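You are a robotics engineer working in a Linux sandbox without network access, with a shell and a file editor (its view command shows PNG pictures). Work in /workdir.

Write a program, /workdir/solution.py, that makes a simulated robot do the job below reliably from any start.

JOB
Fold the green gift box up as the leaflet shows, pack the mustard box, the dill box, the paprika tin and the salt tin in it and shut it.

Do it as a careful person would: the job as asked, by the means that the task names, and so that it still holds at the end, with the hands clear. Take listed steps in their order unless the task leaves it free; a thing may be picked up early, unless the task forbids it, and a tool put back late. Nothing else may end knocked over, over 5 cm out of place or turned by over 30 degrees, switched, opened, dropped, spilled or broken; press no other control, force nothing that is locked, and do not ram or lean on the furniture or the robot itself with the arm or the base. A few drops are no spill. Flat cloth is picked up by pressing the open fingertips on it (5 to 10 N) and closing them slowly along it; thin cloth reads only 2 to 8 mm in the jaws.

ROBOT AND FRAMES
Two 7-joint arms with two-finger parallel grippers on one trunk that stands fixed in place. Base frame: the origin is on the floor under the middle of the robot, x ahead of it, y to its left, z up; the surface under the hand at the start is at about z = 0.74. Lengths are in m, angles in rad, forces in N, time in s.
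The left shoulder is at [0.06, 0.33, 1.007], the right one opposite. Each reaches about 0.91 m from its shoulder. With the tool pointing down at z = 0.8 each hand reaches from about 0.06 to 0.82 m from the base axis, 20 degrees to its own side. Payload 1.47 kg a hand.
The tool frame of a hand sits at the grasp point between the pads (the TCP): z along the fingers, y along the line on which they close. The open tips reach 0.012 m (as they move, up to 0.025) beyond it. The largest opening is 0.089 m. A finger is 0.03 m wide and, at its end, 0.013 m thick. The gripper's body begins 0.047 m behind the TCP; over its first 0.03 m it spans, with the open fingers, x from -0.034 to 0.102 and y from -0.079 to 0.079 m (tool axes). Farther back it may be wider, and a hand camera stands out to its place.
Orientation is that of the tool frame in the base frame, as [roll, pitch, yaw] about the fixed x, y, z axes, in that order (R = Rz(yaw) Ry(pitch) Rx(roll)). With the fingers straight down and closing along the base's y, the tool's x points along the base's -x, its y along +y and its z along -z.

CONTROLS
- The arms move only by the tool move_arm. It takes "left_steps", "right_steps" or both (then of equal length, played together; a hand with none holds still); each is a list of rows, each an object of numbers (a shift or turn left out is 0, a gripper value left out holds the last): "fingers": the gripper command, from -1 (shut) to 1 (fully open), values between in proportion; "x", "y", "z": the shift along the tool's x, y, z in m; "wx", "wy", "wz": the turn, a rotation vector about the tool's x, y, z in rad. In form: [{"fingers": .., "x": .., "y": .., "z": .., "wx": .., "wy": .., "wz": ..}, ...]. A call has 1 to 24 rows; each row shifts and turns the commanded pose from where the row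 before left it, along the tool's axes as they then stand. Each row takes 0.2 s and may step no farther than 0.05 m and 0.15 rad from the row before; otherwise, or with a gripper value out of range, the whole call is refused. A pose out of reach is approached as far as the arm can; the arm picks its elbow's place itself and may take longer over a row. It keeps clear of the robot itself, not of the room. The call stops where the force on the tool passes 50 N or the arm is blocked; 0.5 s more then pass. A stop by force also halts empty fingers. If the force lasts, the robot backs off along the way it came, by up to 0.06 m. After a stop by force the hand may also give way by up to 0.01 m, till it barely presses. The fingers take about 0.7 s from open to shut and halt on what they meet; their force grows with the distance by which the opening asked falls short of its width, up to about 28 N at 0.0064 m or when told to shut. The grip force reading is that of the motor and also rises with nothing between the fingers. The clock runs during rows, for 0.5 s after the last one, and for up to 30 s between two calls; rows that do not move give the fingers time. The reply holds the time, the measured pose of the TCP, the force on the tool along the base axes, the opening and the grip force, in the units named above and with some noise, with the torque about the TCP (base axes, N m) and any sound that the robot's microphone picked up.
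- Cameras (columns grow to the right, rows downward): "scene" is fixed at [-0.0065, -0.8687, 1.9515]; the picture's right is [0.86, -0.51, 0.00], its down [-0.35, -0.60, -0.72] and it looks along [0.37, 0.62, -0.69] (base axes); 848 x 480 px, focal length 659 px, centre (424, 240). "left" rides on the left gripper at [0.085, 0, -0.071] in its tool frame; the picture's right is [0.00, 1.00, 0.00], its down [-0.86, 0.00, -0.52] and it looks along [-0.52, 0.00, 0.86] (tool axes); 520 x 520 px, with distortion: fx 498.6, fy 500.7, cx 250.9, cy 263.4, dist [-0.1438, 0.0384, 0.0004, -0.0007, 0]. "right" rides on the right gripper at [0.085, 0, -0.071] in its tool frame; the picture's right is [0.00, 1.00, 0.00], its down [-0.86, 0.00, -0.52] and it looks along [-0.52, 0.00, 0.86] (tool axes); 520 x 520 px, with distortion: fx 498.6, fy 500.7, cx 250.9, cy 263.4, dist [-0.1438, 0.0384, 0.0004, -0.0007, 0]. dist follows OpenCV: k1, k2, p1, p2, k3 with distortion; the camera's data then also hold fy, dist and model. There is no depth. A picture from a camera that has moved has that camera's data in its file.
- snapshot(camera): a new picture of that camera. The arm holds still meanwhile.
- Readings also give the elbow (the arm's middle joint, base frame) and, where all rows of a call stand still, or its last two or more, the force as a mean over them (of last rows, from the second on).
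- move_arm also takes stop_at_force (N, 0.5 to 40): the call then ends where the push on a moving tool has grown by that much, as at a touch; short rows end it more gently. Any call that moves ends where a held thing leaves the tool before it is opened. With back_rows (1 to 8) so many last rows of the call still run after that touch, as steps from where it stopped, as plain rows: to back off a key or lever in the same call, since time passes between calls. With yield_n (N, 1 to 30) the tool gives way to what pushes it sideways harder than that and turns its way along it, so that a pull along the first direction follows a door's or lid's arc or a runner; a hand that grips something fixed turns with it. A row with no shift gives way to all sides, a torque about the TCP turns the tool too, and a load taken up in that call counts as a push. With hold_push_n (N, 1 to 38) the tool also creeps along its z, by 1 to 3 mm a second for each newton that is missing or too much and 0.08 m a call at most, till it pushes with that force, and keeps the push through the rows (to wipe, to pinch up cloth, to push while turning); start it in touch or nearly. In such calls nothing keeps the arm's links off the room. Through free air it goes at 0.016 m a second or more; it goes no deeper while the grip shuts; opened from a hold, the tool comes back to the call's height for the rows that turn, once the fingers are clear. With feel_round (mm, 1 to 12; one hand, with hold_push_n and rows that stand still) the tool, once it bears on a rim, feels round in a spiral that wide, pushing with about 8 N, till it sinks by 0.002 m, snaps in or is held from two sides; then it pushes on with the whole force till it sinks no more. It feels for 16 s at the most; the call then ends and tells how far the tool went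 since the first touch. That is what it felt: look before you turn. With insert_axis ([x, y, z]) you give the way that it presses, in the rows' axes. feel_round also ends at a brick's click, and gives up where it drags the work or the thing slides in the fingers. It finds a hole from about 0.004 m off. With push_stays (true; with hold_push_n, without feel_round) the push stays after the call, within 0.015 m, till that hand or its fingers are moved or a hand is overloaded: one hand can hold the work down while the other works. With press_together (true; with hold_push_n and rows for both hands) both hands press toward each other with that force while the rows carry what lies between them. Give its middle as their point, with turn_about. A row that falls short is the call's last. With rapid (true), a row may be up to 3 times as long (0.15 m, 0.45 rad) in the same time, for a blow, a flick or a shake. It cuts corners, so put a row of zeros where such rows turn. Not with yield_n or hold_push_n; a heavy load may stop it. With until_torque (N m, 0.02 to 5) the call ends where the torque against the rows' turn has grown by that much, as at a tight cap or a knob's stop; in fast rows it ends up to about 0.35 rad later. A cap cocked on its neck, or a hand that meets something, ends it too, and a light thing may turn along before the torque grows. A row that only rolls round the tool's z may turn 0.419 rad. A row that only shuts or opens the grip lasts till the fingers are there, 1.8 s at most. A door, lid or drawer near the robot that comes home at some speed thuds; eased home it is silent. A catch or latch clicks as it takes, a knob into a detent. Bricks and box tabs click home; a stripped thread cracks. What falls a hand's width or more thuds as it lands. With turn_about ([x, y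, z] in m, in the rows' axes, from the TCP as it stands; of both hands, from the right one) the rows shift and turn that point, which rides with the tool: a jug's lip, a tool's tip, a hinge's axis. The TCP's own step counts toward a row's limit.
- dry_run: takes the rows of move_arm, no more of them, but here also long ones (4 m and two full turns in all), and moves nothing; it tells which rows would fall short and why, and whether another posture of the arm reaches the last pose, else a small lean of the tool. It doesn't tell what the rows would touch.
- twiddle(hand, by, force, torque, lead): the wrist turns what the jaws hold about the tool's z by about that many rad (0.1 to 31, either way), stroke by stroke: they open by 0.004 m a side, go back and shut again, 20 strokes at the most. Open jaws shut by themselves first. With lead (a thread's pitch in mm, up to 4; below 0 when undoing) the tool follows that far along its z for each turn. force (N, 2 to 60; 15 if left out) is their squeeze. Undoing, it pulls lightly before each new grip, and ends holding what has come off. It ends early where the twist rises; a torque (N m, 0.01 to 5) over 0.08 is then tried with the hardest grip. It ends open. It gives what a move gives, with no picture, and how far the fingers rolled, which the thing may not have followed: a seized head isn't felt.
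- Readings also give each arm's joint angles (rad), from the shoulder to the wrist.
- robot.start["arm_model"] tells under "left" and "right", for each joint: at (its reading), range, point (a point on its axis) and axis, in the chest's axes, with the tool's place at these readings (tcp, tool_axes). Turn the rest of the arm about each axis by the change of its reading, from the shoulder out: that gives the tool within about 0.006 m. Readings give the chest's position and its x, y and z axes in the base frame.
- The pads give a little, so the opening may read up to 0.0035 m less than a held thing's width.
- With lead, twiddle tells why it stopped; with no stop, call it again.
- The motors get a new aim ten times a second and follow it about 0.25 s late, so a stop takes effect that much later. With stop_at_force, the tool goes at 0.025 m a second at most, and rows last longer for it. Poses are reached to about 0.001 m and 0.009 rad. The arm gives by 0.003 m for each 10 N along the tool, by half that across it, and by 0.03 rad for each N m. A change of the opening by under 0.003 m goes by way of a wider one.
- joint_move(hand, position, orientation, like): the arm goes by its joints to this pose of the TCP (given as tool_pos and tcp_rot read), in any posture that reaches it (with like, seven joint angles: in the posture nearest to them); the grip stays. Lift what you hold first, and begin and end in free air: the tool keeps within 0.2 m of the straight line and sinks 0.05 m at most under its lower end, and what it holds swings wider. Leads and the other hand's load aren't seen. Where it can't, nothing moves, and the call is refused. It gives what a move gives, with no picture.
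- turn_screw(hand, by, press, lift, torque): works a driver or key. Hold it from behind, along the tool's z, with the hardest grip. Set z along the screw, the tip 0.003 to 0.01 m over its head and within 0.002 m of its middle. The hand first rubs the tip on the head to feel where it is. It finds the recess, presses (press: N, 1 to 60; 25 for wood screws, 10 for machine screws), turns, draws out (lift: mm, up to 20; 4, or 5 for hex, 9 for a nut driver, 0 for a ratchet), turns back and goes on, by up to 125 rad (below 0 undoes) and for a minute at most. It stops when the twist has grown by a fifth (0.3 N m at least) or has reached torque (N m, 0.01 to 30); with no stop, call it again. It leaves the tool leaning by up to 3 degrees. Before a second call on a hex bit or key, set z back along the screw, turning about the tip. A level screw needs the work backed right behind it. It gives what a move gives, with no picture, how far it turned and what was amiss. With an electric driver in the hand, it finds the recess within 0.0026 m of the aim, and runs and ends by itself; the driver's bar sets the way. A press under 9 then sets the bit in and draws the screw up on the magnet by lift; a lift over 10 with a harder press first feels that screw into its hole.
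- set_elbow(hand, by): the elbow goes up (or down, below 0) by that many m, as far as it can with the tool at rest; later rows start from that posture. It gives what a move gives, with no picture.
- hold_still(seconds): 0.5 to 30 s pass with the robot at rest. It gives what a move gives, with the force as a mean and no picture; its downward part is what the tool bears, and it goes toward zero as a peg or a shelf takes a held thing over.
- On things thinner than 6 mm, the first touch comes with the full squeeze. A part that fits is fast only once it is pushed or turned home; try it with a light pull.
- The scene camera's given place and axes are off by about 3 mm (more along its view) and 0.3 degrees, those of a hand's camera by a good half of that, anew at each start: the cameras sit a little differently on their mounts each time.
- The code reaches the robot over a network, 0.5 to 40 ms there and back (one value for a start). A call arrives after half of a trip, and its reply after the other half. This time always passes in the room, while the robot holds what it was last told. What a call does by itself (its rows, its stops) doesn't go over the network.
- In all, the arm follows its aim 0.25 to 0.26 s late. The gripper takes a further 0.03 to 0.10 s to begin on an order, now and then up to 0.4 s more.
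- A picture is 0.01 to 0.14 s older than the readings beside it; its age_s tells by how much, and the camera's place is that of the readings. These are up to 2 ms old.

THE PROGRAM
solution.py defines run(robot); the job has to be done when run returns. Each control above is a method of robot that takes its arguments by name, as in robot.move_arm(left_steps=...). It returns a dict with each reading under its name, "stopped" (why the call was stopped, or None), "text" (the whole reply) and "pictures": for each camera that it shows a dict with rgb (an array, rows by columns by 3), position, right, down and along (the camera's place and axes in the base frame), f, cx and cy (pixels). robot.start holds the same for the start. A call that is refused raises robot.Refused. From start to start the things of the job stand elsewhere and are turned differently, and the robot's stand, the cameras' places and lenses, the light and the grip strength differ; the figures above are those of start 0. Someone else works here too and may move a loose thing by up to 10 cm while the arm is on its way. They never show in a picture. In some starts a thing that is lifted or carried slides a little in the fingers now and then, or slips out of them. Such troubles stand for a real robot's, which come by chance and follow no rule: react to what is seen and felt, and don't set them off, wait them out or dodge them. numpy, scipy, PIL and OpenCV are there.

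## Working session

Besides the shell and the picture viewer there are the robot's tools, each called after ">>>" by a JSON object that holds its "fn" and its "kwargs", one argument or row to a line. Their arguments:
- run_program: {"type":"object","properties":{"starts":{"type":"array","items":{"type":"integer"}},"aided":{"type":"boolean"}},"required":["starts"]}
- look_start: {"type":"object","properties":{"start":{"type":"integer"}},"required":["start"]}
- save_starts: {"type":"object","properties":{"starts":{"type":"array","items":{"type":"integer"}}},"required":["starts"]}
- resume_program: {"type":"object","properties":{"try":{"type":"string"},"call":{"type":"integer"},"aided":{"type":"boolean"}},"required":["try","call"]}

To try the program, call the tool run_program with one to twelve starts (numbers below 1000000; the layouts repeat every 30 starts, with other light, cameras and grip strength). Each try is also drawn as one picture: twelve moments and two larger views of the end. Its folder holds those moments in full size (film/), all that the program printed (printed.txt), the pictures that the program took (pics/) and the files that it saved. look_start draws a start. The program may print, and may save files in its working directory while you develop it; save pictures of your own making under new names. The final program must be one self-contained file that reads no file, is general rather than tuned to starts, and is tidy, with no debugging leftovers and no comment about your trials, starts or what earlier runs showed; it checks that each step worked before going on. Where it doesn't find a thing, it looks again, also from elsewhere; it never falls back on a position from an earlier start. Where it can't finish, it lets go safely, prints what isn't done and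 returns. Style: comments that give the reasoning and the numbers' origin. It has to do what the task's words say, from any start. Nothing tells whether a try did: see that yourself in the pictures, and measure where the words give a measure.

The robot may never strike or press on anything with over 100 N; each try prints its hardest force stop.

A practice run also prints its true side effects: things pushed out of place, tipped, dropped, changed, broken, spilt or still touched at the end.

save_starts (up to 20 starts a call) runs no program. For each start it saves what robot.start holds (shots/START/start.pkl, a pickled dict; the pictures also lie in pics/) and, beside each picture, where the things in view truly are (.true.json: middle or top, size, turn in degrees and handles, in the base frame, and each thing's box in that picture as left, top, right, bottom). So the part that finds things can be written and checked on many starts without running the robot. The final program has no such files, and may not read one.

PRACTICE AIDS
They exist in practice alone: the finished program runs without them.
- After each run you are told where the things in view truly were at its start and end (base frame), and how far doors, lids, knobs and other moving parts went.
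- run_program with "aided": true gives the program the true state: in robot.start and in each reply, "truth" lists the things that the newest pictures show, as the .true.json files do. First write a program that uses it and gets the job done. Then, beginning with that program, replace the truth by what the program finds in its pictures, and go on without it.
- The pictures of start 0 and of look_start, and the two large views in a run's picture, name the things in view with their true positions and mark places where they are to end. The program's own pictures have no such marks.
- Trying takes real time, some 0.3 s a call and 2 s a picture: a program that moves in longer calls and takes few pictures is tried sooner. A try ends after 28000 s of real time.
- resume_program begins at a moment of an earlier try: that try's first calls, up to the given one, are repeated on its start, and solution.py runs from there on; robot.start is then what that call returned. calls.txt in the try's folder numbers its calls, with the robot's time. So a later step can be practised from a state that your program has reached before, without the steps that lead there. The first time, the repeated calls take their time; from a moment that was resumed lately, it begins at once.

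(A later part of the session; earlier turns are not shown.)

```bash
cd /workdir; ls; ls dev; wc -l src/*; cp -r src dev/src_039; cat dev/mk.sh
```

```text
dev
pics
runs
shots
solution.py
src
start0
comp.py
d_steps_old.py
data.py
e1.py
e2.py
e3.py
e4.py
e5.py
e6.py
e7.py
ed.py
edges.json
edges.py
fake.py
fk.py
grid.py
hand.py
kp.py
lay.py
lg.sh
lib0.py
lib1.py
m.png
mk.sh
mkres.py
model.txt
mont.py
o1.txt
o2.txt
ortho.png
ortho.py
ortho_raw.png
pl.sh
plan.py
planA.py
res.py
res.sh
sheet.py
sheet0.png
sheet12.png
sheet18.png
sheet24.png
sheet6.png
smoke_exp.py
src_026
src_029
src_031
src_033
src_034
src_036
src_pre_scene
src_vis1
sum.sh
t_all.py
t_arm.py
t_dark.py
t_gap.py
t_gap2.py
t_inbox.py
t_lid.py
t_lid2.py
t_pack.py
t_roll.sh
t_salt.py
t_shut.py
top.py
v0.py
vv.py
x1.py
x2.py
x3.py
x4.py
x5.py
x6.py
x7.py
x_cur.py
x_probe.py
x_sab.py
x_sab2.py
x_sab3.py
z_dev_old.py
   179 src/a_geometry.py
   306 src/b_arms.py
   298 src/c_vision.py
   185 src/d_scene.py
   826 src/e_steps.py
   103 src/f_job.py
     2 src/y_fixed.py
   133 src/z_dev.py
  2032 total
#!/bin/bash
# mk.sh [experiment.py ...] : dev build
cd /workdir; cat src/[a-h]_*.py src/y_fixed.py src/z_dev.py "$@" > solution.py; python -c "import ast;ast.parse(open('solution.py').read())"; date +%T
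```

```bash
cd /workdir; cat src/a_geometry.py src/b_arms.py
```

```text
import contextlib
import functools
import itertools
import math
import re
from collections import namedtuple

import cv2
import numpy as np
from scipy.spatial.transform import Rotation

# ---------------------------------------------------------------------------
# Geometry. Lengths are in mm and angles in degrees; only the class Arms talks
# to the robot in m and rad.
# ---------------------------------------------------------------------------

U, V, UP = np.eye(3)
OTHER = {"left": "right", "right": "left"}
TABLE = 740.0       # height of the table's top

# A pose of the TCP, and the opening that goes with it (None: as it is).
Pose = namedtuple("Pose", "p R opening", defaults=[None])


class Failed(Exception):
    """A step could not be done."""


def sin(a):
    return math.sin(math.radians(a))


def cos(a):
    return math.cos(math.radians(a))


def wrap(a):
    return (a + 180) % 360 - 180


def vec(*v):
    return np.array(v, float)


def unit(v):
    return np.asarray(v, float) / np.linalg.norm(v)


def turn(axis, angle):
    return cv2.Rodrigues(unit(axis) * math.radians(angle))[0]


def turn_between(R0, R1):
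    """The rotation vector (rad, in the axes of R0) that leads from R0 to R1."""
    return cv2.Rodrigues(R0.T @ R1)[0].ravel()


def between_poses(a, b, share):
    return Pose(a.p + share * (b.p - a.p), a.R @ cv2.Rodrigues(share * turn_between(a.R, b.R))[0])


def axes(z, x):
    """Tool axes with the fingers along z and the camera as near to x as can be."""
    z = unit(z)
    x = unit(np.asarray(x, float) - z * np.dot(x, z))
    return np.column_stack([x, np.cross(z, x), z])


def leaning(towards, angle):
    """The fingers' direction when the wrist leans from upright towards a level direction."""
    return -unit([towards[0], towards[1], 0]) * sin(angle) - UP * cos(angle)


def tip_length(opening):
    """How far the tips stand beyond the TCP. They ride on 55 mm links: 12 mm open, 24.5 mm shut."""
    return math.sqrt(55 ** 2 - (opening / 2 - 9) ** 2) - 29.76


def shifted(pose, by):
    return pose._replace(p=pose.p + by)


def swung(pose, spot, axis, angle):
    """The pose turned about a spot that is given in its own axes."""
    arm, R = pose.R @ spot, turn(axis, angle)
    return pose._replace(p=pose.p + arm - R @ arm, R=R @ pose.R)


def backed(pose, by):
    """The pose drawn back along its own fingers."""
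    return shifted(pose, -by * pose.R[:, 2])


# ---------------------------------------------------------------------------
# The blank, measured in rectified pictures. Box axes: u to the right, v towards
# the lid, w up, from the middle of the floor's underside.
# ---------------------------------------------------------------------------

CARD = 3.0                          # thickness; the creases lie half way up
HALF_U, HALF_V = 98.0, 56.5         # creases round the floor
WALL = 61.0                         # height of front and back wall
EAR_U = 95.0                        # creases of the ears
SIDE, STRIP, INNER = 61.5, 6.8, 59.2    # outer wall, wall top, inner wall
LID, TUCK = 110.0, 54.5
WING_U = 87.5                       # creases of the lid's wings
FLAP_U = HALF_U + SIDE + STRIP + INNER      # end of a flat side flap
TUCK_V = HALF_V + WALL + LID + TUCK         # end of the flat tuck flap

# A panel hangs on its parent by a crease; `out` is the way it points while flat.
Panel = namedtuple("Panel", "parent crease out outline")


def blank_panels():
    def mirrored(half):
        return half + [(-u, v) for u, v in reversed(half)]

    top_v, lid_v = HALF_V + WALL, HALF_V + WALL + LID
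    notch = [(11 * cos(a), 11 * sin(a) - top_v) for a in (0, 30, 60, 80)]
    panels = {
        "floor": Panel(None, None, None, mirrored([(HALF_U, -HALF_V), (HALF_U, HALF_V)])),
        "front": Panel("floor", (0, -HALF_V), (0, -1), mirrored([(EAR_U, -HALF_V), (EAR_U, -top_v)] + notch)),
        "back": Panel("floor", (0, HALF_V), (0, 1), mirrored([(EAR_U, HALF_V), (EAR_U, top_v)])),
        "lid": Panel("back", (0, top_v), (0, 1), mirrored([(WING_U, top_v), (WING_U, lid_v)])),
        "tuck": Panel("lid", (0, lid_v), (0, 1),
                      mirrored([(82.5, lid_v), (82.5, 262), (80, 272), (72.5, 279.5), (62.5, TUCK_V)])),
    }
    ear = [(EAR_U, 59.5), (143.5, 59.5), (147.5, 63.5), (147.5, 100), (123, 114.5), (EAR_U, 114.5)]
    wing = [(WING_U, 119), (103, 124.5), (121, 139.5), (139, 166), (139, 202), (WING_U, 220)]
    for s in (-1, 1):
        for wall, f in (("front", -1), ("back", 1)):
            panels[wall + " ear", s] = Panel(wall, (s * EAR_U, 0), (s, 0), [(s * u, f * v) for u, v in ear])
        panels["wing", s] = Panel("lid", (s * WING_U, 0), (s, 0), [(s * u, v) for u, v in wing])
        parent, u = "floor", HALF_U
        for name, width, near, far in (("outer", SIDE, 57.5, 57.5), ("strip", STRIP, 53.5, 53.5), ("inner", INNER, 53.5, 50.5)):
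            outline = [(s * u, -near), (s * (u + width), -far), (s * (u + width), far), (s * u, near)]
            panels[name, s] = Panel(parent, (s * u, 0), (s, 0), outline)
            parent, u = (name, s), u + width
    return panels


PANELS = blank_panels()


class Box:
    """Where the box lies and how far each crease is folded (0 is flat, inwards counts up)."""

    def __init__(self, x, y, yaw, folds=None):
        self.x, self.y, self.yaw = x, y, yaw
        self.folds = dict(folds or {})
        self.origin = vec(x, y, TABLE)
        self.R = turn(UP, yaw)

    def at(self, x, y, yaw):
        return Box(x, y, yaw, self.folds)

    def folded(self, folds):
        return Box(self.x, self.y, self.yaw, {**self.folds, **folds})

    def to_base(self, points):
        return np.asarray(points, float) @ self.R.T + self.origin

    def from_base(self, points):
        return (np.asarray(points, float) - self.origin) @ self.R

    def frames(self):
        """For each panel (R, t), which take its points on the flat blank to the base frame."""
        frames = {"floor": (self.R, self.origin)}
        for name, panel in PANELS.items():
            if panel.parent:
                R, t = frames[panel.parent]
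                crease = vec(*panel.crease, CARD / 2)
                fold = turn((panel.out[1], -panel.out[0], 0), self.folds.get(name, 0.0))
                frames[name] = (R @ fold, t + R @ (crease - fold @ crease))
        return frames

    def pose(self, point, z, x, opening, spot=(0, 0)):
        """The pose that puts a spot of the fingertips (tool x, y) on a point; all in box axes."""
        R = self.R @ axes(z, x)
        return Pose(self.to_base(point) - R @ vec(*spot, tip_length(opening)), R, opening)


# ---------------------------------------------------------------------------
# The arms: their reach, the room they take, and their moves.
# ---------------------------------------------------------------------------

EASY, DOABLE = 0.9, 1.4     # strains of an arm: one to plan for, and one to put up with


class Chain:
    """The kinematics of one arm, from the model that the robot gives."""

    def __init__(self, model, chest, chest_axes):
        A = np.array(chest_axes, float).T
        self.zero = np.array(model["at"])
        self.low, self.high = (np.array(model["range"]) + (0.1, -0.1)).T
        self.points = 1000 * (np.array(model["point"]) @ A.T + chest)
        self.axes = np.array([unit(A @ a) for a in model["axis"]])
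        self.tcp = 1000 * (A @ model["tcp"] + chest)
        self.R = Rotation.from_matrix(A @ np.array(model["tool_axes"]).T).as_matrix()
        self.shoulder = self.points[0]
        self.twists = np.zeros((7, 4, 4))       # how points move as each joint begins to turn
        self.twists[:, :3, :3] = np.cross(np.eye(3), self.axes[:, None])
        self.twists[:, :3, 3] = np.cross(self.points, self.axes)

    def forward(self, q):
        """The TCP's pose, and for each joint the matrix that takes its link from the model's place to its own."""
        angles = (q - self.zero)[:, None, None]
        links = np.eye(4) + np.sin(angles) * self.twists + (1 - np.cos(angles)) * (self.twists @ self.twists)
        for i in range(1, 7):
            links[i] = links[i - 1] @ links[i]
        R, t = links[6, :3, :3], links[6, :3, 3]
        return Pose(R @ self.tcp + t, R @ self.R), links

    def jacobian(self, q):
        """The TCP's pose, and how fast it shifts (in m) and turns as each joint turns."""
        pose, links = self.forward(q)
        R, t = links[:, :3, :3], links[:, :3, 3]
        shifts = R @ (self.twists[:, :3, :3] @ ((pose.p - t)[:, None] @ R).transpose(0, 2, 1) + self.twists[:, :3, 3:])
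        return pose, shifts[:, :, 0].T / 1000, (R @ self.axes[:, :, None])[:, :, 0].T

    def near(self, pose, q):
        """Joint angles for the pose, found from q, with the elbow up; None if there are none."""
        q = np.array(q, float)
        for i in range(40):
            now, shifts, turns = self.jacobian(q)
            miss = np.concatenate([(pose.p - now.p) / 1000, 0.3 * now.R @ turn_between(now.R, pose.R)])
            J = np.vstack([shifts, 0.3 * turns])
            inverse = J.T @ np.linalg.inv(J @ J.T + 1e-4 * np.eye(6))
            step = inverse @ miss
            if i < 30:      # the spare freedom goes to untwisting the upper arm, which lifts the elbow
                spare = np.eye(7)[2] - inverse @ J[:, 2]
                step -= (q[2] + step[2]) * spare / max(spare[2], 0.3)
            size = np.abs(step).max()
            q = np.clip(q + step * 0.5 / max(size, 0.5), self.low, self.high)
            if size < 2e-3:
                break
        return q if np.linalg.norm(miss) < 3e-3 else None

    def strain(self, q):
        """Low for an easy posture: elbow up and bent, wrist away from its stops."""
        return (2 * abs(q[2]) + 0.2 * abs(q[4]) + 0.1 * abs(q[6]) + 3 * max(0, abs(q[6]) - 2.7)
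                + 3 * max(0, 0.95 - q[3]) + 2 * max(0, 0.3 - q[5]))

    def solve(self, pose):
        """The easiest posture for the pose, or None."""
        d = pose.p - 250 * pose.R[:, 2] - self.shoulder
        if np.linalg.norm(d) > 740:     # upper arm 293, forearm 351, wrist offset 76
            return None
        swing = math.atan2(d[1], d[0]) * self.axes[0][2]
        found = [self.near(pose, [swing, 0.2, 0, 1.8, 0, 1.2, roll]) for roll in (-1.6, 1.6)]
        return min((q for q in found if q is not None), key=self.strain, default=None)

    def follow(self, poses):
        """Postures along a path, or None if some part of it is out of reach."""
        postures = [self.solve(poses[0])]
        for pose in poses[1:]:
            if postures[-1] is not None:
                postures.append(self.near(pose, postures[-1]))
        return None if postures[-1] is None else postures

    def balls(self, q, opening, sway=0):
        """Balls that fill out the hand and the forearm, if the elbow may be `sway` mm off its place."""
        pose, links = self.forward(q)
        elbow, wrist = (links[i, :3] @ (*self.points[i], 1) for i in (3, 5))
        return np.vstack([hand_balls(pose._replace(opening=opening)), np.linspace((*wrist, 55), (*elbow, 55 + sway), 5)])


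def hand_balls(pose):
    """Balls (x, y, z, radius) that fill out the wrist, the camera and the fingers; sized from pictures."""
    h, t = pose.opening / 2, tip_length(pose.opening)
    balls = [(0, 0, -160, 48), (0, 0, -220, 52), (-40, 0, -98, 27), (88, 0, -85, 22), (60, 0, -105, 15)]
    for s in (-1, 1):
        balls += [(0, s * (h + 4), t - 12, 14), (0, s * (h + 8), t - 34, 16), (0, s * (h + 19), t - 54, 16),
                  (0, s * 68, -54, 14), (0, s * 64, -78, 18), (0, s * 24, -72, 27), (0, s * 16, -112, 38)]
    balls = np.array(balls, float)
    balls[:, :3] = balls[:, :3] @ pose.R.T + pose.p
    return balls


# A block is something to keep clear of: its middle, its axes and its half sizes.
Block = namedtuple("Block", "middle R half")


def card_blocks(box, names=PANELS):
    blocks, frames = [], box.frames()
    for name in names:
        (R, t), outline = frames[name], np.array(PANELS[name].outline)
        low, high = np.r_[outline.min(0), 0], np.r_[outline.max(0), CARD]
        blocks.append(Block(R @ (low + high) / 2 + t, R, (high - low) / 2))
    return blocks


def gap_to_blocks(balls, blocks):
    middles, Rs, halves = (np.array(part) for part in zip(*blocks))
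    local = np.einsum("bnj,bjk->bnk", balls[None, :, :3] - middles[:, None], Rs)
    outside = np.maximum(np.abs(local) - halves[:, None], 0)
    return (np.linalg.norm(outside, axis=2) - balls[:, 3]).min()


def gap_between(balls, others):
    apart = np.linalg.norm(balls[:, None, :3] - others[None, :, :3], axis=2)
    return (apart - balls[:, 3:] - others[:, 3]).min()


class Arms:
    """Turns paths of poses into the robot's rows and keeps track of where the arms are aimed."""

    def __init__(self, robot):
        self.robot = robot
        self.reading = start = robot.start
        self.chains = {hand: Chain(start["arm_model"][hand], start["chest position"], start["chest axes"])
                       for hand in OTHER}
        self.aim = {hand: self.pose(hand) for hand in OTHER}
        self.unsure = set()     # hands whose aim the robot has moved by itself
        self.holding = {}       # the force (a vector) with which a hand holds the work down
        self.clicks = 0         # how many have been heard

    def call(self, control, **arguments):
        reply = getattr(self.robot, control)(**arguments)
        self.clicks += str(reply.get("heard")).count("click")
        return reply

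    def pose(self, hand):
        R = Rotation.from_euler("xyz", self.reading[hand + "_tcp_rot"]).as_matrix()
        return Pose(1000 * np.array(self.reading[hand + "_tool_pos"]), R)

    def opening(self, hand):
        return 1000 * self.reading[hand + "_opening"]

    def tip(self, hand):
        pose = self.pose(hand)
        return pose.p + pose.R[:, 2] * tip_length(self.opening(hand))

    def force(self, hand):
        return np.array(self.reading.get(hand + "_mean force", self.reading[hand + "_ft_force"]))

    def joints(self, hand):
        return np.array(self.reading[hand + "_joint angles"])

    def balls(self, hand):
        return self.chains[hand].balls(self.joints(hand), self.opening(hand))

    def give(self, hand):
        """The matrix of how far the hand gives, in mm for each newton: each joint by 1 mrad for a N m, and
        0.26 mm on top of that (fitted to pushes on a table). It does not give straight along the force."""
        shifts = self.chains[hand].jacobian(self.joints(hand))[1]
        return shifts @ shifts.T + 0.26 * np.eye(3)

    def steps(self, hand, path, speed):
        """The path cut into poses a row apart: `speed` mm and 0.14 rad at most (the robot allows 0.15)."""
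        last, steps = self.aim[hand], []
        for pose in path:
            angle = np.linalg.norm(turn_between(last.R, pose.R))
            n = max(1, math.ceil(np.linalg.norm(pose.p - last.p) / speed), math.ceil(angle / 0.14))
            steps += [between_poses(last, pose, k / n)._replace(opening=pose.opening) for k in range(1, n + 1)]
            last = pose
        return steps

    def send(self, hand, steps, **options):
        """One call of move_arm. Returns why it stopped, or None."""
        rows, last = [], self.aim[hand]
        self.holding.pop(hand, None)
        for pose in steps:
            values = np.r_[last.R.T @ (pose.p - last.p) / 1000, turn_between(last.R, pose.R)]
            rows.append(dict(zip(("x", "y", "z", "wx", "wy", "wz"), values.tolist())))
            if pose.opening is not None:
                rows[-1]["fingers"] = float(np.clip(pose.opening / 44.5 - 1, -1, 1))
            last = pose
        self.reading = self.call("move_arm", **{hand + "_steps": rows}, **options)
        stopped, fell_short = self.reading["stopped"], "out of reach" in self.reading["text"]
        if fell_short and not stopped and np.linalg.norm(self.pose(hand).p - last.p) > 10:
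            stopped = "sent out of its reach"
        # Rows count from the robot's own aim, which can't be read. The pose shows it to about 1 mm,
        # and less well under a load, so a reading is only blended in unless the robot has moved the aim.
        force = self.force(hand)
        loaded = np.linalg.norm(force) > 1.5
        share = 1.0 if stopped or fell_short or hand in self.unsure else 0.0 if loaded else 0.4
        self.aim[hand] = between_poses(last, shifted(self.pose(hand), -self.give(hand) @ force * loaded), share)
        if not loaded:
            self.unsure.discard(hand)
        # A jolt on either hand ends the push of the one that holds the work down; it is then taken up anew.
        other = OTHER[hand]
        if other in self.holding and self.force(other)[2] < -0.5 * self.holding[other][2]:
            self.aim[other] = self.pose(other)
            self.hold_down(other, self.holding[other])
        return stopped

    def move(self, hand, path, speed=45, holding=False):
        """Follows the path. Card that both fingers touched counts as a held thing, and the robot
        halts when it leaves them; unless something is meant to be held, the move then goes on."""
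        steps = self.steps(hand, path, speed)
        while steps:
            stopped = self.send(hand, steps[:24])
            if not stopped:
                steps = steps[24:]
            elif "held thing" in stopped and not holding or f"({OTHER[hand]} hand)" in stopped:
                row = re.search(r"row (\d+)", stopped)
                steps = self.steps(hand, steps[min(int(row.group(1)) if row else 24, 24, len(steps)) - 1:], speed)
            else:
                raise Failed(f"the {hand} hand was {stopped}")

    def hold_down(self, hand, force):
        self.push(hand, [self.aim[hand]] * 12, force)
        self.holding[hand] = force

    def push(self, hand, path, force, in_touch=True, **options):
        """Follows a short path while pushing with a steady force.

        In touch, the aim has to creep the way that the arm gives, or the force would come out askew."""
        axis = unit(self.give(hand) @ force if in_touch else force)
        steps = self.steps(hand, path, 45)
        self.unsure.add(hand)
        stopped = self.send(hand, steps, hold_push_n=float(force @ axis), insert_axis=(self.aim[hand].R.T @ axis).tolist(), **options)
        if not stopped:
            self.aim[hand] = self.aim[hand]._replace(R=steps[-1].R)

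    def touch(self, hand, pose, newtons=2):
        """Creeps towards the pose; true if something was met on the way."""
        return bool(self.send(hand, self.steps(hand, [pose], 2)[:24], stop_at_force=newtons))

    def grip(self, hand, opening):
        """Sets the fingers and returns the opening at which they came to rest."""
        self.move(hand, [self.aim[hand]._replace(opening=opening)])
        return self.opening(hand)

    def wait(self, seconds):
        self.reading = self.call("hold_still", seconds=seconds)

    def travel(self, hand, goal, blocks, holding=False):
        """Goes through free air to the pose, clear of the blocks and of the other arm.

        The way is planned in joint angles, so that the wrist unwinds the right way round and
        the elbow stays up; it is then sent as rows."""
        chain, others = self.chains[hand], self.balls(OTHER[hand])
        opening = max(self.opening(hand), goal.opening or 0)
        first, last = self.joints(hand), chain.solve(goal)
        if last is None or gap_between(chain.balls(last, opening), others) < 0:
            raise Failed(f"the {hand} hand cannot get to {goal.p.round()}")

        def between(q0, q1):
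            n = math.ceil(max(np.abs(q1 - q0).max() / 0.05, 1))
            return [q0 + (q1 - q0) * k / n for k in range(1, n + 1)]

        def gap(q):
            balls = chain.balls(q, opening)
            return min(gap_to_blocks(balls, blocks), gap_between(balls, others) - 15)

        def drawn_back(q):
            """The posture itself, and ones with the hand drawn back, higher or nearer to the shoulder.
            A load is not taken nearer, where it would hang beyond the table's edge."""
            pose = chain.forward(q)[0]
            home = unit((chain.shoulder - pose.p) * [1, 1, 0]) * (not holding)
            found = [chain.near(shifted(backed(pose, back), UP * up + home * nearer), q) for back, up, nearer
                     in ((70, 0, 0), (0, 90, 20), (0, 60, 120), (90, 90, 40), (0, 180, 60), (0, 260, 140))]
            return [q] + [v for v in found if v is not None]

        def length(way):
            return sum(np.abs(b - a).max() for a, b in zip(way, way[1:]))

        # The ends may lie closer to the work than the 25 mm wanted on the way.
        ends = [(chain.forward(q)[0].p, gap(q) - 3) for q in (first, last)]

        def clear(q):
            p = chain.forward(q)[0].p
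            return gap(q) >= min(25, *(least + 0.1 * np.linalg.norm(p - end) for end, least in ends))

        ways = sorted(([first, a, b, last] for a in drawn_back(first) for b in drawn_back(last)), key=length)
        for way in ways:
            postures = [q for a, b in zip(way, way[1:]) if a is not b for q in between(a, b)]
            if all(map(clear, postures)):
                break
        else:
            raise Failed(f"no free way for the {hand} hand to {goal.p.round()}")
        path = [chain.forward(q)[0]._replace(opening=goal.opening) for q in postures[:-1]]
        self.move(hand, thinned(self.aim[hand], path + [goal]), holding=holding)


def thinned(start, path):
    """Leaves out poses of a dense path as long as each row stays within the robot's limits."""
    kept = [start]
    for pose, following in zip(path, path[1:]):
        if (np.linalg.norm(following.p - kept[-1].p) > 45
                or np.linalg.norm(turn_between(kept[-1].R, following.R)) > 0.14):
            kept.append(pose)
    return kept[1:] + path[-1:]
```

```bash
cd /workdir; sed -n 1,420p src/e_steps.py
```

```text
# ---------------------------------------------------------------------------
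# The steps of the job.
#
# A crease springs back by 20 degrees at least, and keeps about 0.59 of the
# angle at which it has been held for a few seconds. Whatever is to stay upright
# by itself is therefore bent to 150 degrees or more.
# ---------------------------------------------------------------------------

PAD = 7.5           # thickness of a fingertip
FACE = 15.0         # half the width of a finger
HAND_AT = {-1: "left", 1: "right"}


def on_arc(radius, angle, outside=0.0):
    """(away from the box, up) from a crease, for a point of its flap, `outside` mm off the middle layer."""
    return radius * cos(angle) + outside * sin(angle), CARD / 2 + radius * sin(angle) - outside * cos(angle)


def holder_pose(box, u, v, towards, lean, camera=1):
    """Shut fingers standing on the floor with their lowest edge at (u, v), the wrist leaning away."""
    towards = unit([*towards, 0])
    return box.pose((u, v, CARD), leaning(towards, lean), camera * towards, 0, (camera * FACE, 0))


class Flap:
    """Poses of fingers that work on a flap of the floor from outside, with their flat side."""

    def __init__(self, box, outwards, length, opening=0, along=0.0, camera=1):
        self.box, self.outwards, self.length, self.opening, self.camera = box, outwards, length, opening, camera
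        self.crease = outwards * [HALF_U, HALF_V, 0] + along * np.cross(UP, outwards)
        self.inwards = box.R @ -outwards

    def finger(self, out, w, lean=0):
        """The fingers' leading edge `out` mm from the crease and w mm above the table."""
        return self.box.pose(self.crease + out * self.outwards + w * UP, leaning(self.outwards, lean),
                             -self.camera * self.outwards, self.opening, (self.camera * FACE, 0))

    def beside(self, w):
        return self.finger(self.length + 8, w)

    def on(self, radius, angle, lean=0):
        return self.finger(*on_arc(radius, angle, CARD / 2), lean)


class Step:
    """A step of the job, done chiefly by the hand on one side of the box (1: right, -1: left)."""

    yaws = (-90, -105, -75, -120, -60)      # headings of the box to choose from; at -90 its front faces the robot
    margin = 15                             # mm between card and tray
    least = {}                              # the angles that these creases have at least once the step is done
    disturbed = ()                          # other creases that it may change
    tilt = 0                                # how far from the side they are looked at

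    def __init__(self, scene, side):
        self.scene, self.arms, self.side = scene, scene.arms, side

    @property
    def hand(self):
        return HAND_AT[self.side]

    @property
    def box(self):
        return self.scene.box

    def paths(self, box):
        """(hand, poses): the farthest poses of each stretch of the work, by which a place for it is chosen."""
        raise NotImplementedError

    def act(self):
        raise NotImplementedError

    def done(self):
        self.scene.survey(self.hand, [*self.least, *self.disturbed], self.tilt)
        return all(self.box.folds.get(crease, 0) >= angle for crease, angle in self.least.items())

    def suits(self, box, strain, spare):
        """Whether the step can be done with the box there, with that many mm to spare."""
        return (box.x - self.scene.edge >= 60 + spare and self.scene.tray_gap(box) >= self.margin + spare
                and all(self.scene.effort(hand, poses) <= strain for hand, poses in self.paths(box)))

    def expect(self, folds):
        self.scene.box = self.box.folded(folds)

    def pinch(self, hand):
        """Shuts the fingers on a single layer of card, which reads 3 mm."""
        if not 1.5 < self.arms.grip(hand, 0) < 8:
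            raise Failed(f"the {hand} hand has missed the card")

    def floor_holder(self, box):
        """The other hand, standing on the half of the floor that is farther from this side."""
        return holder_pose(box, -50 * self.side, -12, (-self.side, -1), 20, -1)

    def hold_down(self, pose, force):
        hand = OTHER[self.hand]
        if hand not in self.arms.holding:
            self.scene.let_go()
            self.scene.reach(hand, shifted(pose, 2 * UP))
            self.arms.hold_down(hand, force)

    def press_down_to(self, goal, newtons):
        """The arm gives by up to 1 mm a newton: aims lower till the hand is at the goal's height."""
        arms, hand = self.arms, self.hand
        for _ in range(12):
            short = arms.pose(hand).p[2] - goal.p[2]
            if short < 2:
                break
            spare = newtons - arms.force(hand)[2]
            arms.move(hand, [shifted(arms.aim[hand], -UP * np.clip(0.5 * spare, 0, min(short, 4)))] * 3)
        arms.wait(6)

    def find_edge(self, flap, newtons, twist=0):
        """Sets the fingertips on the table beside the flap's 3 mm edge and pushes on that edge."""
        arms, hand = self.arms, self.hand
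        above, below = (swung(flap.beside(w), np.zeros(3), UP, twist) for w in (5, -6))
        arms.move(hand, [above], 15)
        if not arms.touch(hand, below):     # the flap juts out over the table's edge
            arms.move(hand, [shifted(arms.aim[hand], UP * (TABLE + 0.5 - arms.tip(hand)[2]))])
        arms.push(hand, [arms.aim[hand]] * 7, 3 * flap.inwards, in_touch=False)
        arms.push(hand, [arms.aim[hand]] * 5, newtons * flap.inwards)

    def get_under(self, flap, newtons):
        """Gets the open fingers under a flap that lies flat on the table.

        Friction lifts its edge, but a fingertip never gets lower on that edge than where it began.
        So one finger lifts the edge while the other stays low and then takes it over."""
        arms, hand, twist = self.arms, self.hand, 5
        self.find_edge(flap, newtons, twist)
        corner, tip = flap.opening / 2 + PAD, tip_length(flap.opening)
        first, second = vec(FACE, corner, tip), vec(FACE, -corner, tip - 13)
        tilt = math.degrees(math.asin(13 / (2 * corner)))

        def push(path):
            arms.push(hand, path, newtons * flap.inwards)

        # The edge draws back by about 1.5 mm as it rises.
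        push([shifted(swung(arms.aim[hand], first, -flap.inwards, tilt * share), share * (16 * UP + 1.5 * flap.inwards))
              for share in np.linspace(0, 1, 7)[1:]])
        level = swung(arms.aim[hand], first, UP, -twist)
        twisted = swung(level, second, UP, -twist)
        push([level, twisted, twisted] + [swung(twisted, second, flap.inwards, tilt * k / 3) for k in range(1, 4)])
        level = swung(arms.aim[hand], second, UP, twist)
        push([shifted(swung(level, second, np.cross(flap.inwards, UP), lean), lift * UP)
              for lift, lean in ((0, 0), (5, 8), (9, 16), (12, 24), (15, 32), (18, 40))])
        arms.move(hand, [flap.finger(flap.length - 18, 28, 48), flap.finger(flap.length - 30, 31, 55)], 6)


class RaiseFront(Step):
    """Done wherever the blank lies, for only a raised wall gives a good hold to slide it by."""

    name = "raise the front wall"
    least = {"front": 78}
    disturbed = (("front ear", -1), ("front ear", 1))
    sway = 70       # the robot places the elbows itself, up to this far from where they are planned

    def suits(self, box, strain, spare):
        return True

    def plan(self):
        """The working hand's side, its flap while it lifts the wall and while it creases it, and the pose
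        of the hand that holds the floor down behind the wall; or None.

        While the wall is lifted the hands are in line, or the blank would turn. For creasing they need more room."""
        box, scene = self.box, self.scene
        swept = [block for angle in (90, 120, 150) for block in card_blocks(box.folded({"front": angle}), ("front", *self.disturbed))]

        def rated(hand, poses):
            """The effort that the poses take, and the room."""
            chain, effort = self.arms.chains[hand], scene.effort(hand, poses)
            if effort > DOABLE:
                return math.inf, None
            return effort, np.vstack([chain.balls(q, 0, self.sway) for q in chain.follow(poses)])

        @functools.cache
        def working(hand, lift_u, crease_u, camera):
            lift, crease = (Flap(box, -V, WALL, 0, u, camera) for u in (lift_u, crease_u))
            return lift, crease, *rated(hand, [lift.beside(60), lift.beside(0), lift.on(46, 100), crease.finger(-62, 28)])

        @functools.cache
        def holding(hand, u, azimuth, lean, camera):
            pose = holder_pose(box, u, 35, (cos(azimuth), sin(azimuth)), lean, camera)
            if gap_to_blocks(hand_balls(pose), swept) < 3:
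                return pose, math.inf, None
            return pose, *rated(hand, [backed(pose, 50), pose])

        azimuths = (-30, -15, *range(0, 181, 30), 195, 210)
        stands = itertools.product((-75, -60, -40, 40, 60, 75), azimuths, (25, 32, 40, 50), (1, -1))
        best, least = None, math.inf
        works = list(itertools.product(OTHER, (-45, -25, 25, 45), (-40, 40), (-1, 1)))    # clear of the thumb notch
        for stand, (hand, lift_u, crease_u, camera) in itertools.product(sorted(stands, key=lambda stand: stand[2]), works):
            if abs(stand[0] - lift_u) > 50:
                continue
            lift, crease, effort, worker = working(hand, lift_u, crease_u, camera)
            cost = effort + stand[2] / 25 + abs(stand[0] - lift_u) / 100 + abs(stand[0] - crease_u) / 200
            if cost < least:
                pose, effort, holder = holding(OTHER[hand], *stand)
                uncrossed = SIDE_OF[hand] * (crease.finger(0, 0).p - backed(pose, 250).p)[1] > -40
                if cost + effort < least and uncrossed and gap_between(worker, holder) > 10:
                    best, least = (-SIDE_OF[hand], lift, crease, pose), cost + effort
        return best

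    def drag_nearer(self):
        """Presses the open fingers on the blank and drags it to where the farther shoulder is nearest."""
        scene, arms, box = self.scene, self.arms, self.box
        places = (box.at(box.x + x, box.y + y, box.yaw) for x, y in itertools.product(range(-90, 91, 10), repeat=2))
        places = sorted(places, key=lambda place: max(np.linalg.norm(place.origin - chain.shoulder) for chain in arms.chains.values()))
        goal = next((place for place in places if place.x > scene.edge + 70 and scene.tray_gap(place) > 15), box)
        way = goal.origin - box.origin
        poses = [box.pose((0, 20, CARD + 2), -UP, x, 70) for x in (U, V, -U, -V)]
        effort, hand, pose = min(((scene.effort(hand, [pose, shifted(pose, way)]), hand, pose) for hand in OTHER for pose in poses),
                                 key=lambda choice: choice[0])
        if effort == math.inf or goal is box:
            raise Failed("the hands cannot both get at the blank")
        scene.reach(hand, pose)
        arms.push(hand, [arms.aim[hand]] * 6, -12 * UP)
        arms.push(hand, [shifted(arms.aim[hand], way * k / 12) for k in range(1, 13)], -12 * UP)
        scene.box = goal
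        scene.withdraw(hand)
        scene.survey(hand)

    def lift_edge(self, flap, angles, newtons):
        """Takes the edge along its arc by friction, pushing it towards the crease all the while."""
        arms, hand = self.arms, self.hand

        def spoke(a):
            return flap.length * (UP * sin(a) - flap.inwards * cos(a))

        for a0, a1 in zip(angles, angles[1:]):
            path = [shifted(arms.aim[hand], spoke(a) - spoke(a0)) for a in np.linspace(a0, a1, 5)[1:]]
            arms.push(hand, path, -newtons * unit(spoke((a0 + a1) / 2)))
            if arms.force(hand) @ flap.inwards > -0.3 * newtons:
                raise Failed("the front wall's edge has slipped off the fingers")

    def act(self):
        self.scene.let_go()
        for _ in range(4):
            if plan := self.plan():
                break
            self.drag_nearer()
        else:
            raise Failed("the blank does not let itself be dragged into reach")
        self.side, flap, crease, holder = plan
        self.sway += 15     # a further try leaves the arms more room
        arms, hand, angle = self.arms, self.hand, self.box.folds.get("front", 0)
        # The table's friction (0.45) alone would barely bear the push on the edge, so the holder pulls against it.
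        self.hold_down(holder, -30 * UP - 6 * flap.inwards)
        self.scene.reach(hand, flap.beside(12))
        if angle < 6:
            # The first stroke leaves the edge 8 mm up, so that the second can begin from below it.
            self.find_edge(flap, 13)
            self.lift_edge(flap, (0, 12, 28), 13)
            arms.move(hand, [flap.finger(WALL + 3, 24)], 10)
        if angle < 30:
            arms.move(hand, [flap.finger(WALL + 4, 2.5)], 10)
            arms.push(hand, [arms.aim[hand]] * 5, 3 * flap.inwards, in_touch=False)
            arms.push(hand, [arms.aim[hand]] * 3, 9 * flap.inwards)
            self.lift_edge(flap, max(angle, 8) + vec(6, 22, 38), 9)
        arms.move(hand, [flap.finger(25, 36), flap.finger(0, 44), flap.on(46, 100), crease.on(48, 120), crease.on(50, 135)], 8)
        # Beyond 135 degrees the ears bear on the side flaps and have to bend: the tips press on the top edge.
        arms.move(hand, [crease.finger(-52, 38), crease.finger(-62, 28)], 6)
        self.press_down_to(crease.finger(-62, 33), 22)
        arms.move(hand, [crease.finger(-62, 50), crease.finger(-56, 70), crease.finger(-30, 110)], 12)
        self.expect({"front": 87, **dict.fromkeys(self.disturbed, -16)})
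        self.scene.busy.discard(hand)
        self.scene.let_go()


class LiftBack(Step):
    """Back wall, lid and tuck flap come up in one piece, as their creases are still stiff."""

    name = "lift the back wall"
    yaws = (0, 15, -15, 30, -30)    # the hand leans far out over the tuck flap, which it can only do at its own side
    least = {"back": 25}

    def flap(self, box):
        return Flap(box, V, TUCK_V - HALF_V, 46)

    def holder(self, box):
        return holder_pose(box, 0, -5, (0, -1), 25)

    def paths(self, box):
        flap = self.flap(box)
        return [("right", [self.holder(box)]),
                ("left", [flap.beside(0), flap.on(195, 8, 55), flap.on(195, 95, 55), flap.on(260, 38, 55)])]

    def suits(self, box, strain, spare):
        return self.flap(box).beside(0).p[0] > self.scene.edge + 35 and super().suits(box, strain, spare)    # both tips on the table

    def act(self):
        arms, flap = self.arms, self.flap(self.box)
        self.hold_down(self.holder(self.box), -22 * UP)
        self.scene.reach("left", flap.beside(12))
        self.get_under(flap, 5)
        arms.move("left", [flap.on(195, a, 55) for a in range(15, 96, 10)], 25)
        arms.move("left", [flap.on(200, a, 55) for a in (80, 65, 50, 38)] + [flap.on(260, 38, 55)], 35)
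        self.expect({"back": 40})
        self.scene.busy.discard("left")
        self.scene.let_go()


class CreaseBack(Step):
    """The hand takes the lid and folds the back wall far forward with it. The lid is kept upright
    meanwhile, so it leans back afterwards and leaves the box open."""

    name = "crease the back wall"
    yaws = LiftBack.yaws
    drift = 26              # the box is drawn forward this far, or wall and lid would lock against each other
    margin = 15 + drift
    least = {"back": 80}
    disturbed = ("lid", ("back ear", -1), ("back ear", 1))
    tilt = 30

    def grip(self, box, wall, lid, ahead=0, opening=0):
        """The fingers over the tuck flap and on to the lid, for these slopes of back wall and lid."""
        out, w = on_arc(WALL, wall)
        along = vec(0, cos(lid), sin(lid))
        # The gripper's body begins 47 mm behind the TCP; it stays 4 mm off the tuck's edge.
        point = vec(0, HALF_V + out - ahead, w) + along * (LID + TUCK - 43)
        return Pose(box.to_base(point), box.R @ axes(-along, U), opening)

    def paths(self, box):
        return [("left", [backed(self.grip(box, 40, 40), 70), self.grip(box, 125, 130, 24), self.grip(box, 158, 90, 26)])]

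    def act(self):
        arms, box, wall = self.arms, self.box, self.box.folds["back"]
        lid = wall + box.folds.get("lid", 0)

        def walk(*way):
            arms.move("left", [self.grip(box, *place) for place in way], 15, holding=True)

        self.scene.reach("left", self.grip(box, wall, lid, opening=70), 70)
        self.pinch("left")
        walk(*np.linspace((wall, lid), (90, 90), 5)[1:])
        walk((102, 108, 12), (115, 122, 20), (125, 130, 24), (129, 122, 26))
        # From 135 degrees on the ears have to bend. The lid must be upright by then, or the push would drive the box away.
        walk((129, 105, 26), (130, 90, 26), (144, 90, 26), (158, 90, 26))
        self.scene.box = box.at(*box.to_base(-self.drift * V)[:2], box.yaw)
        self.press_down_to(shifted(self.grip(box, 159, 90, 26), -4 * UP), 32)
        walk(*((wall, lid, self.drift) for wall, lid in ((148, 95), (135, 95), (120, 90), (105, 82), (94, 72))))
        arms.grip("left", 89)
        self.scene.withdraw("left")
        self.scene.box = box.at(*box.to_base(-14 * V)[:2], box.yaw)
        self.expect({"back": 92, "lid": -32, ("back ear", -1): -42, ("back ear", 1): -42})

    def done(self):
        # The ears show best how far the wall has been bent: 161 degrees leave them at -42, and 144 at -5.
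        return super().done() and self.box.folds["back ear", -1] + self.box.folds["back ear", 1] < -40


class FoldEars(Step):
    """The hand comes from the side. One finger sweeps the ear in and on towards its wall, while the
    other backs that wall from outside."""

    tilt = 30       # from above, the lid's wing would hide a back ear that is still out

    def __init__(self, scene, side):
        super().__init__(scene, side)
        self.name = f"fold in the {self.hand} ears"
        self.least = {("front ear", side): 55, ("back ear", side): 55}

    def pose(self, box, end, u, inside, opening=38):
        """Astride the plane of the front (end -1) or back wall (end 1), the inner pad `inside` mm within it."""
        v = end * (HALF_V - inside + opening / 2)
        return box.pose((self.side * u, v, 22), leaning(self.side * U, 62), UP, opening)

    def start(self, box, end):
        """Behind the ear, whose tip stands up to 50 mm out from the wall; the finger is 13 mm thick."""
        return self.pose(box, end, 120, -72)

    def paths(self, box):
        poses = [pose for end in (-1, 1) for pose in (backed(self.start(box, end), 45), self.pose(box, end, 70, 28))]
        return [(OTHER[self.hand], [self.floor_holder(box)]), (self.hand, poses)]

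    def act(self):
        arms, hand = self.arms, self.hand
        self.hold_down(self.floor_holder(self.box), -22 * UP)
        for end, wall in ((-1, "front"), (1, "back")):
            def way(*places):
                return [self.pose(self.box, end, *place) for place in places]

            if self.box.folds.get((wall + " ear", self.side), 0) >= 55:
                continue
            start = self.start(self.box, end)
            if hand in self.scene.busy:
                arms.move(hand, [backed(start, 45), start], 30)
            else:
                self.scene.reach(hand, start, 45)
            arms.move(hand, way((121, -54), (124, -42), (132, -28), (138, -12), (138, 10), (128, 24), (112, 30),
                                (95, 30), (70, 28), (70, 23, 29), (70, 17.5, 19)), 8)
            arms.wait(2.5)
            arms.move(hand, way((112, 17.5, 19)), 12)
            self.expect({(wall + " ear", self.side): 87})
            # That has dragged the wall outwards, where the ear's corner would block the side wall: it is nudged back.
            arms.move(hand, way((115, -25, 19), (85, -25, 19), (85, -12, 19)), 15)
            arms.move(hand, way((85, -6, 19)) * 3, 3)
            arms.move(hand, way((85, -20, 19)) + [backed(self.pose(self.box, end, 124, -20, 19), 45)], 20)
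        self.scene.busy.discard(hand)


class LiftSide(Step):
    def __init__(self, scene, side):
        super().__init__(scene, side)
        self.name = f"lift the {self.hand} side wall"
        self.least = {("outer", side): 30}

    def flap(self, box):
        return Flap(box, self.side * U, FLAP_U + 3 - HALF_U, 46)      # its tabs stand out by 3 mm

    def paths(self, box):
        flap = self.flap(box)
        return [(OTHER[self.hand], [self.floor_holder(box)]),
                (self.hand, [flap.beside(0), flap.on(100, 15, 55), flap.on(100, 94, 55), flap.on(160, 38, 55)])]

    def act(self):
        arms, hand, flap = self.arms, self.hand, self.flap(self.box)
        self.hold_down(self.floor_holder(self.box), -22 * UP)
        self.scene.reach(hand, flap.beside(12))
        self.get_under(flap, 5)
        arms.move(hand, [flap.on(100, a, 55) for a in (25, 38, 50, 62, 74, 85, 94)], 12)
```

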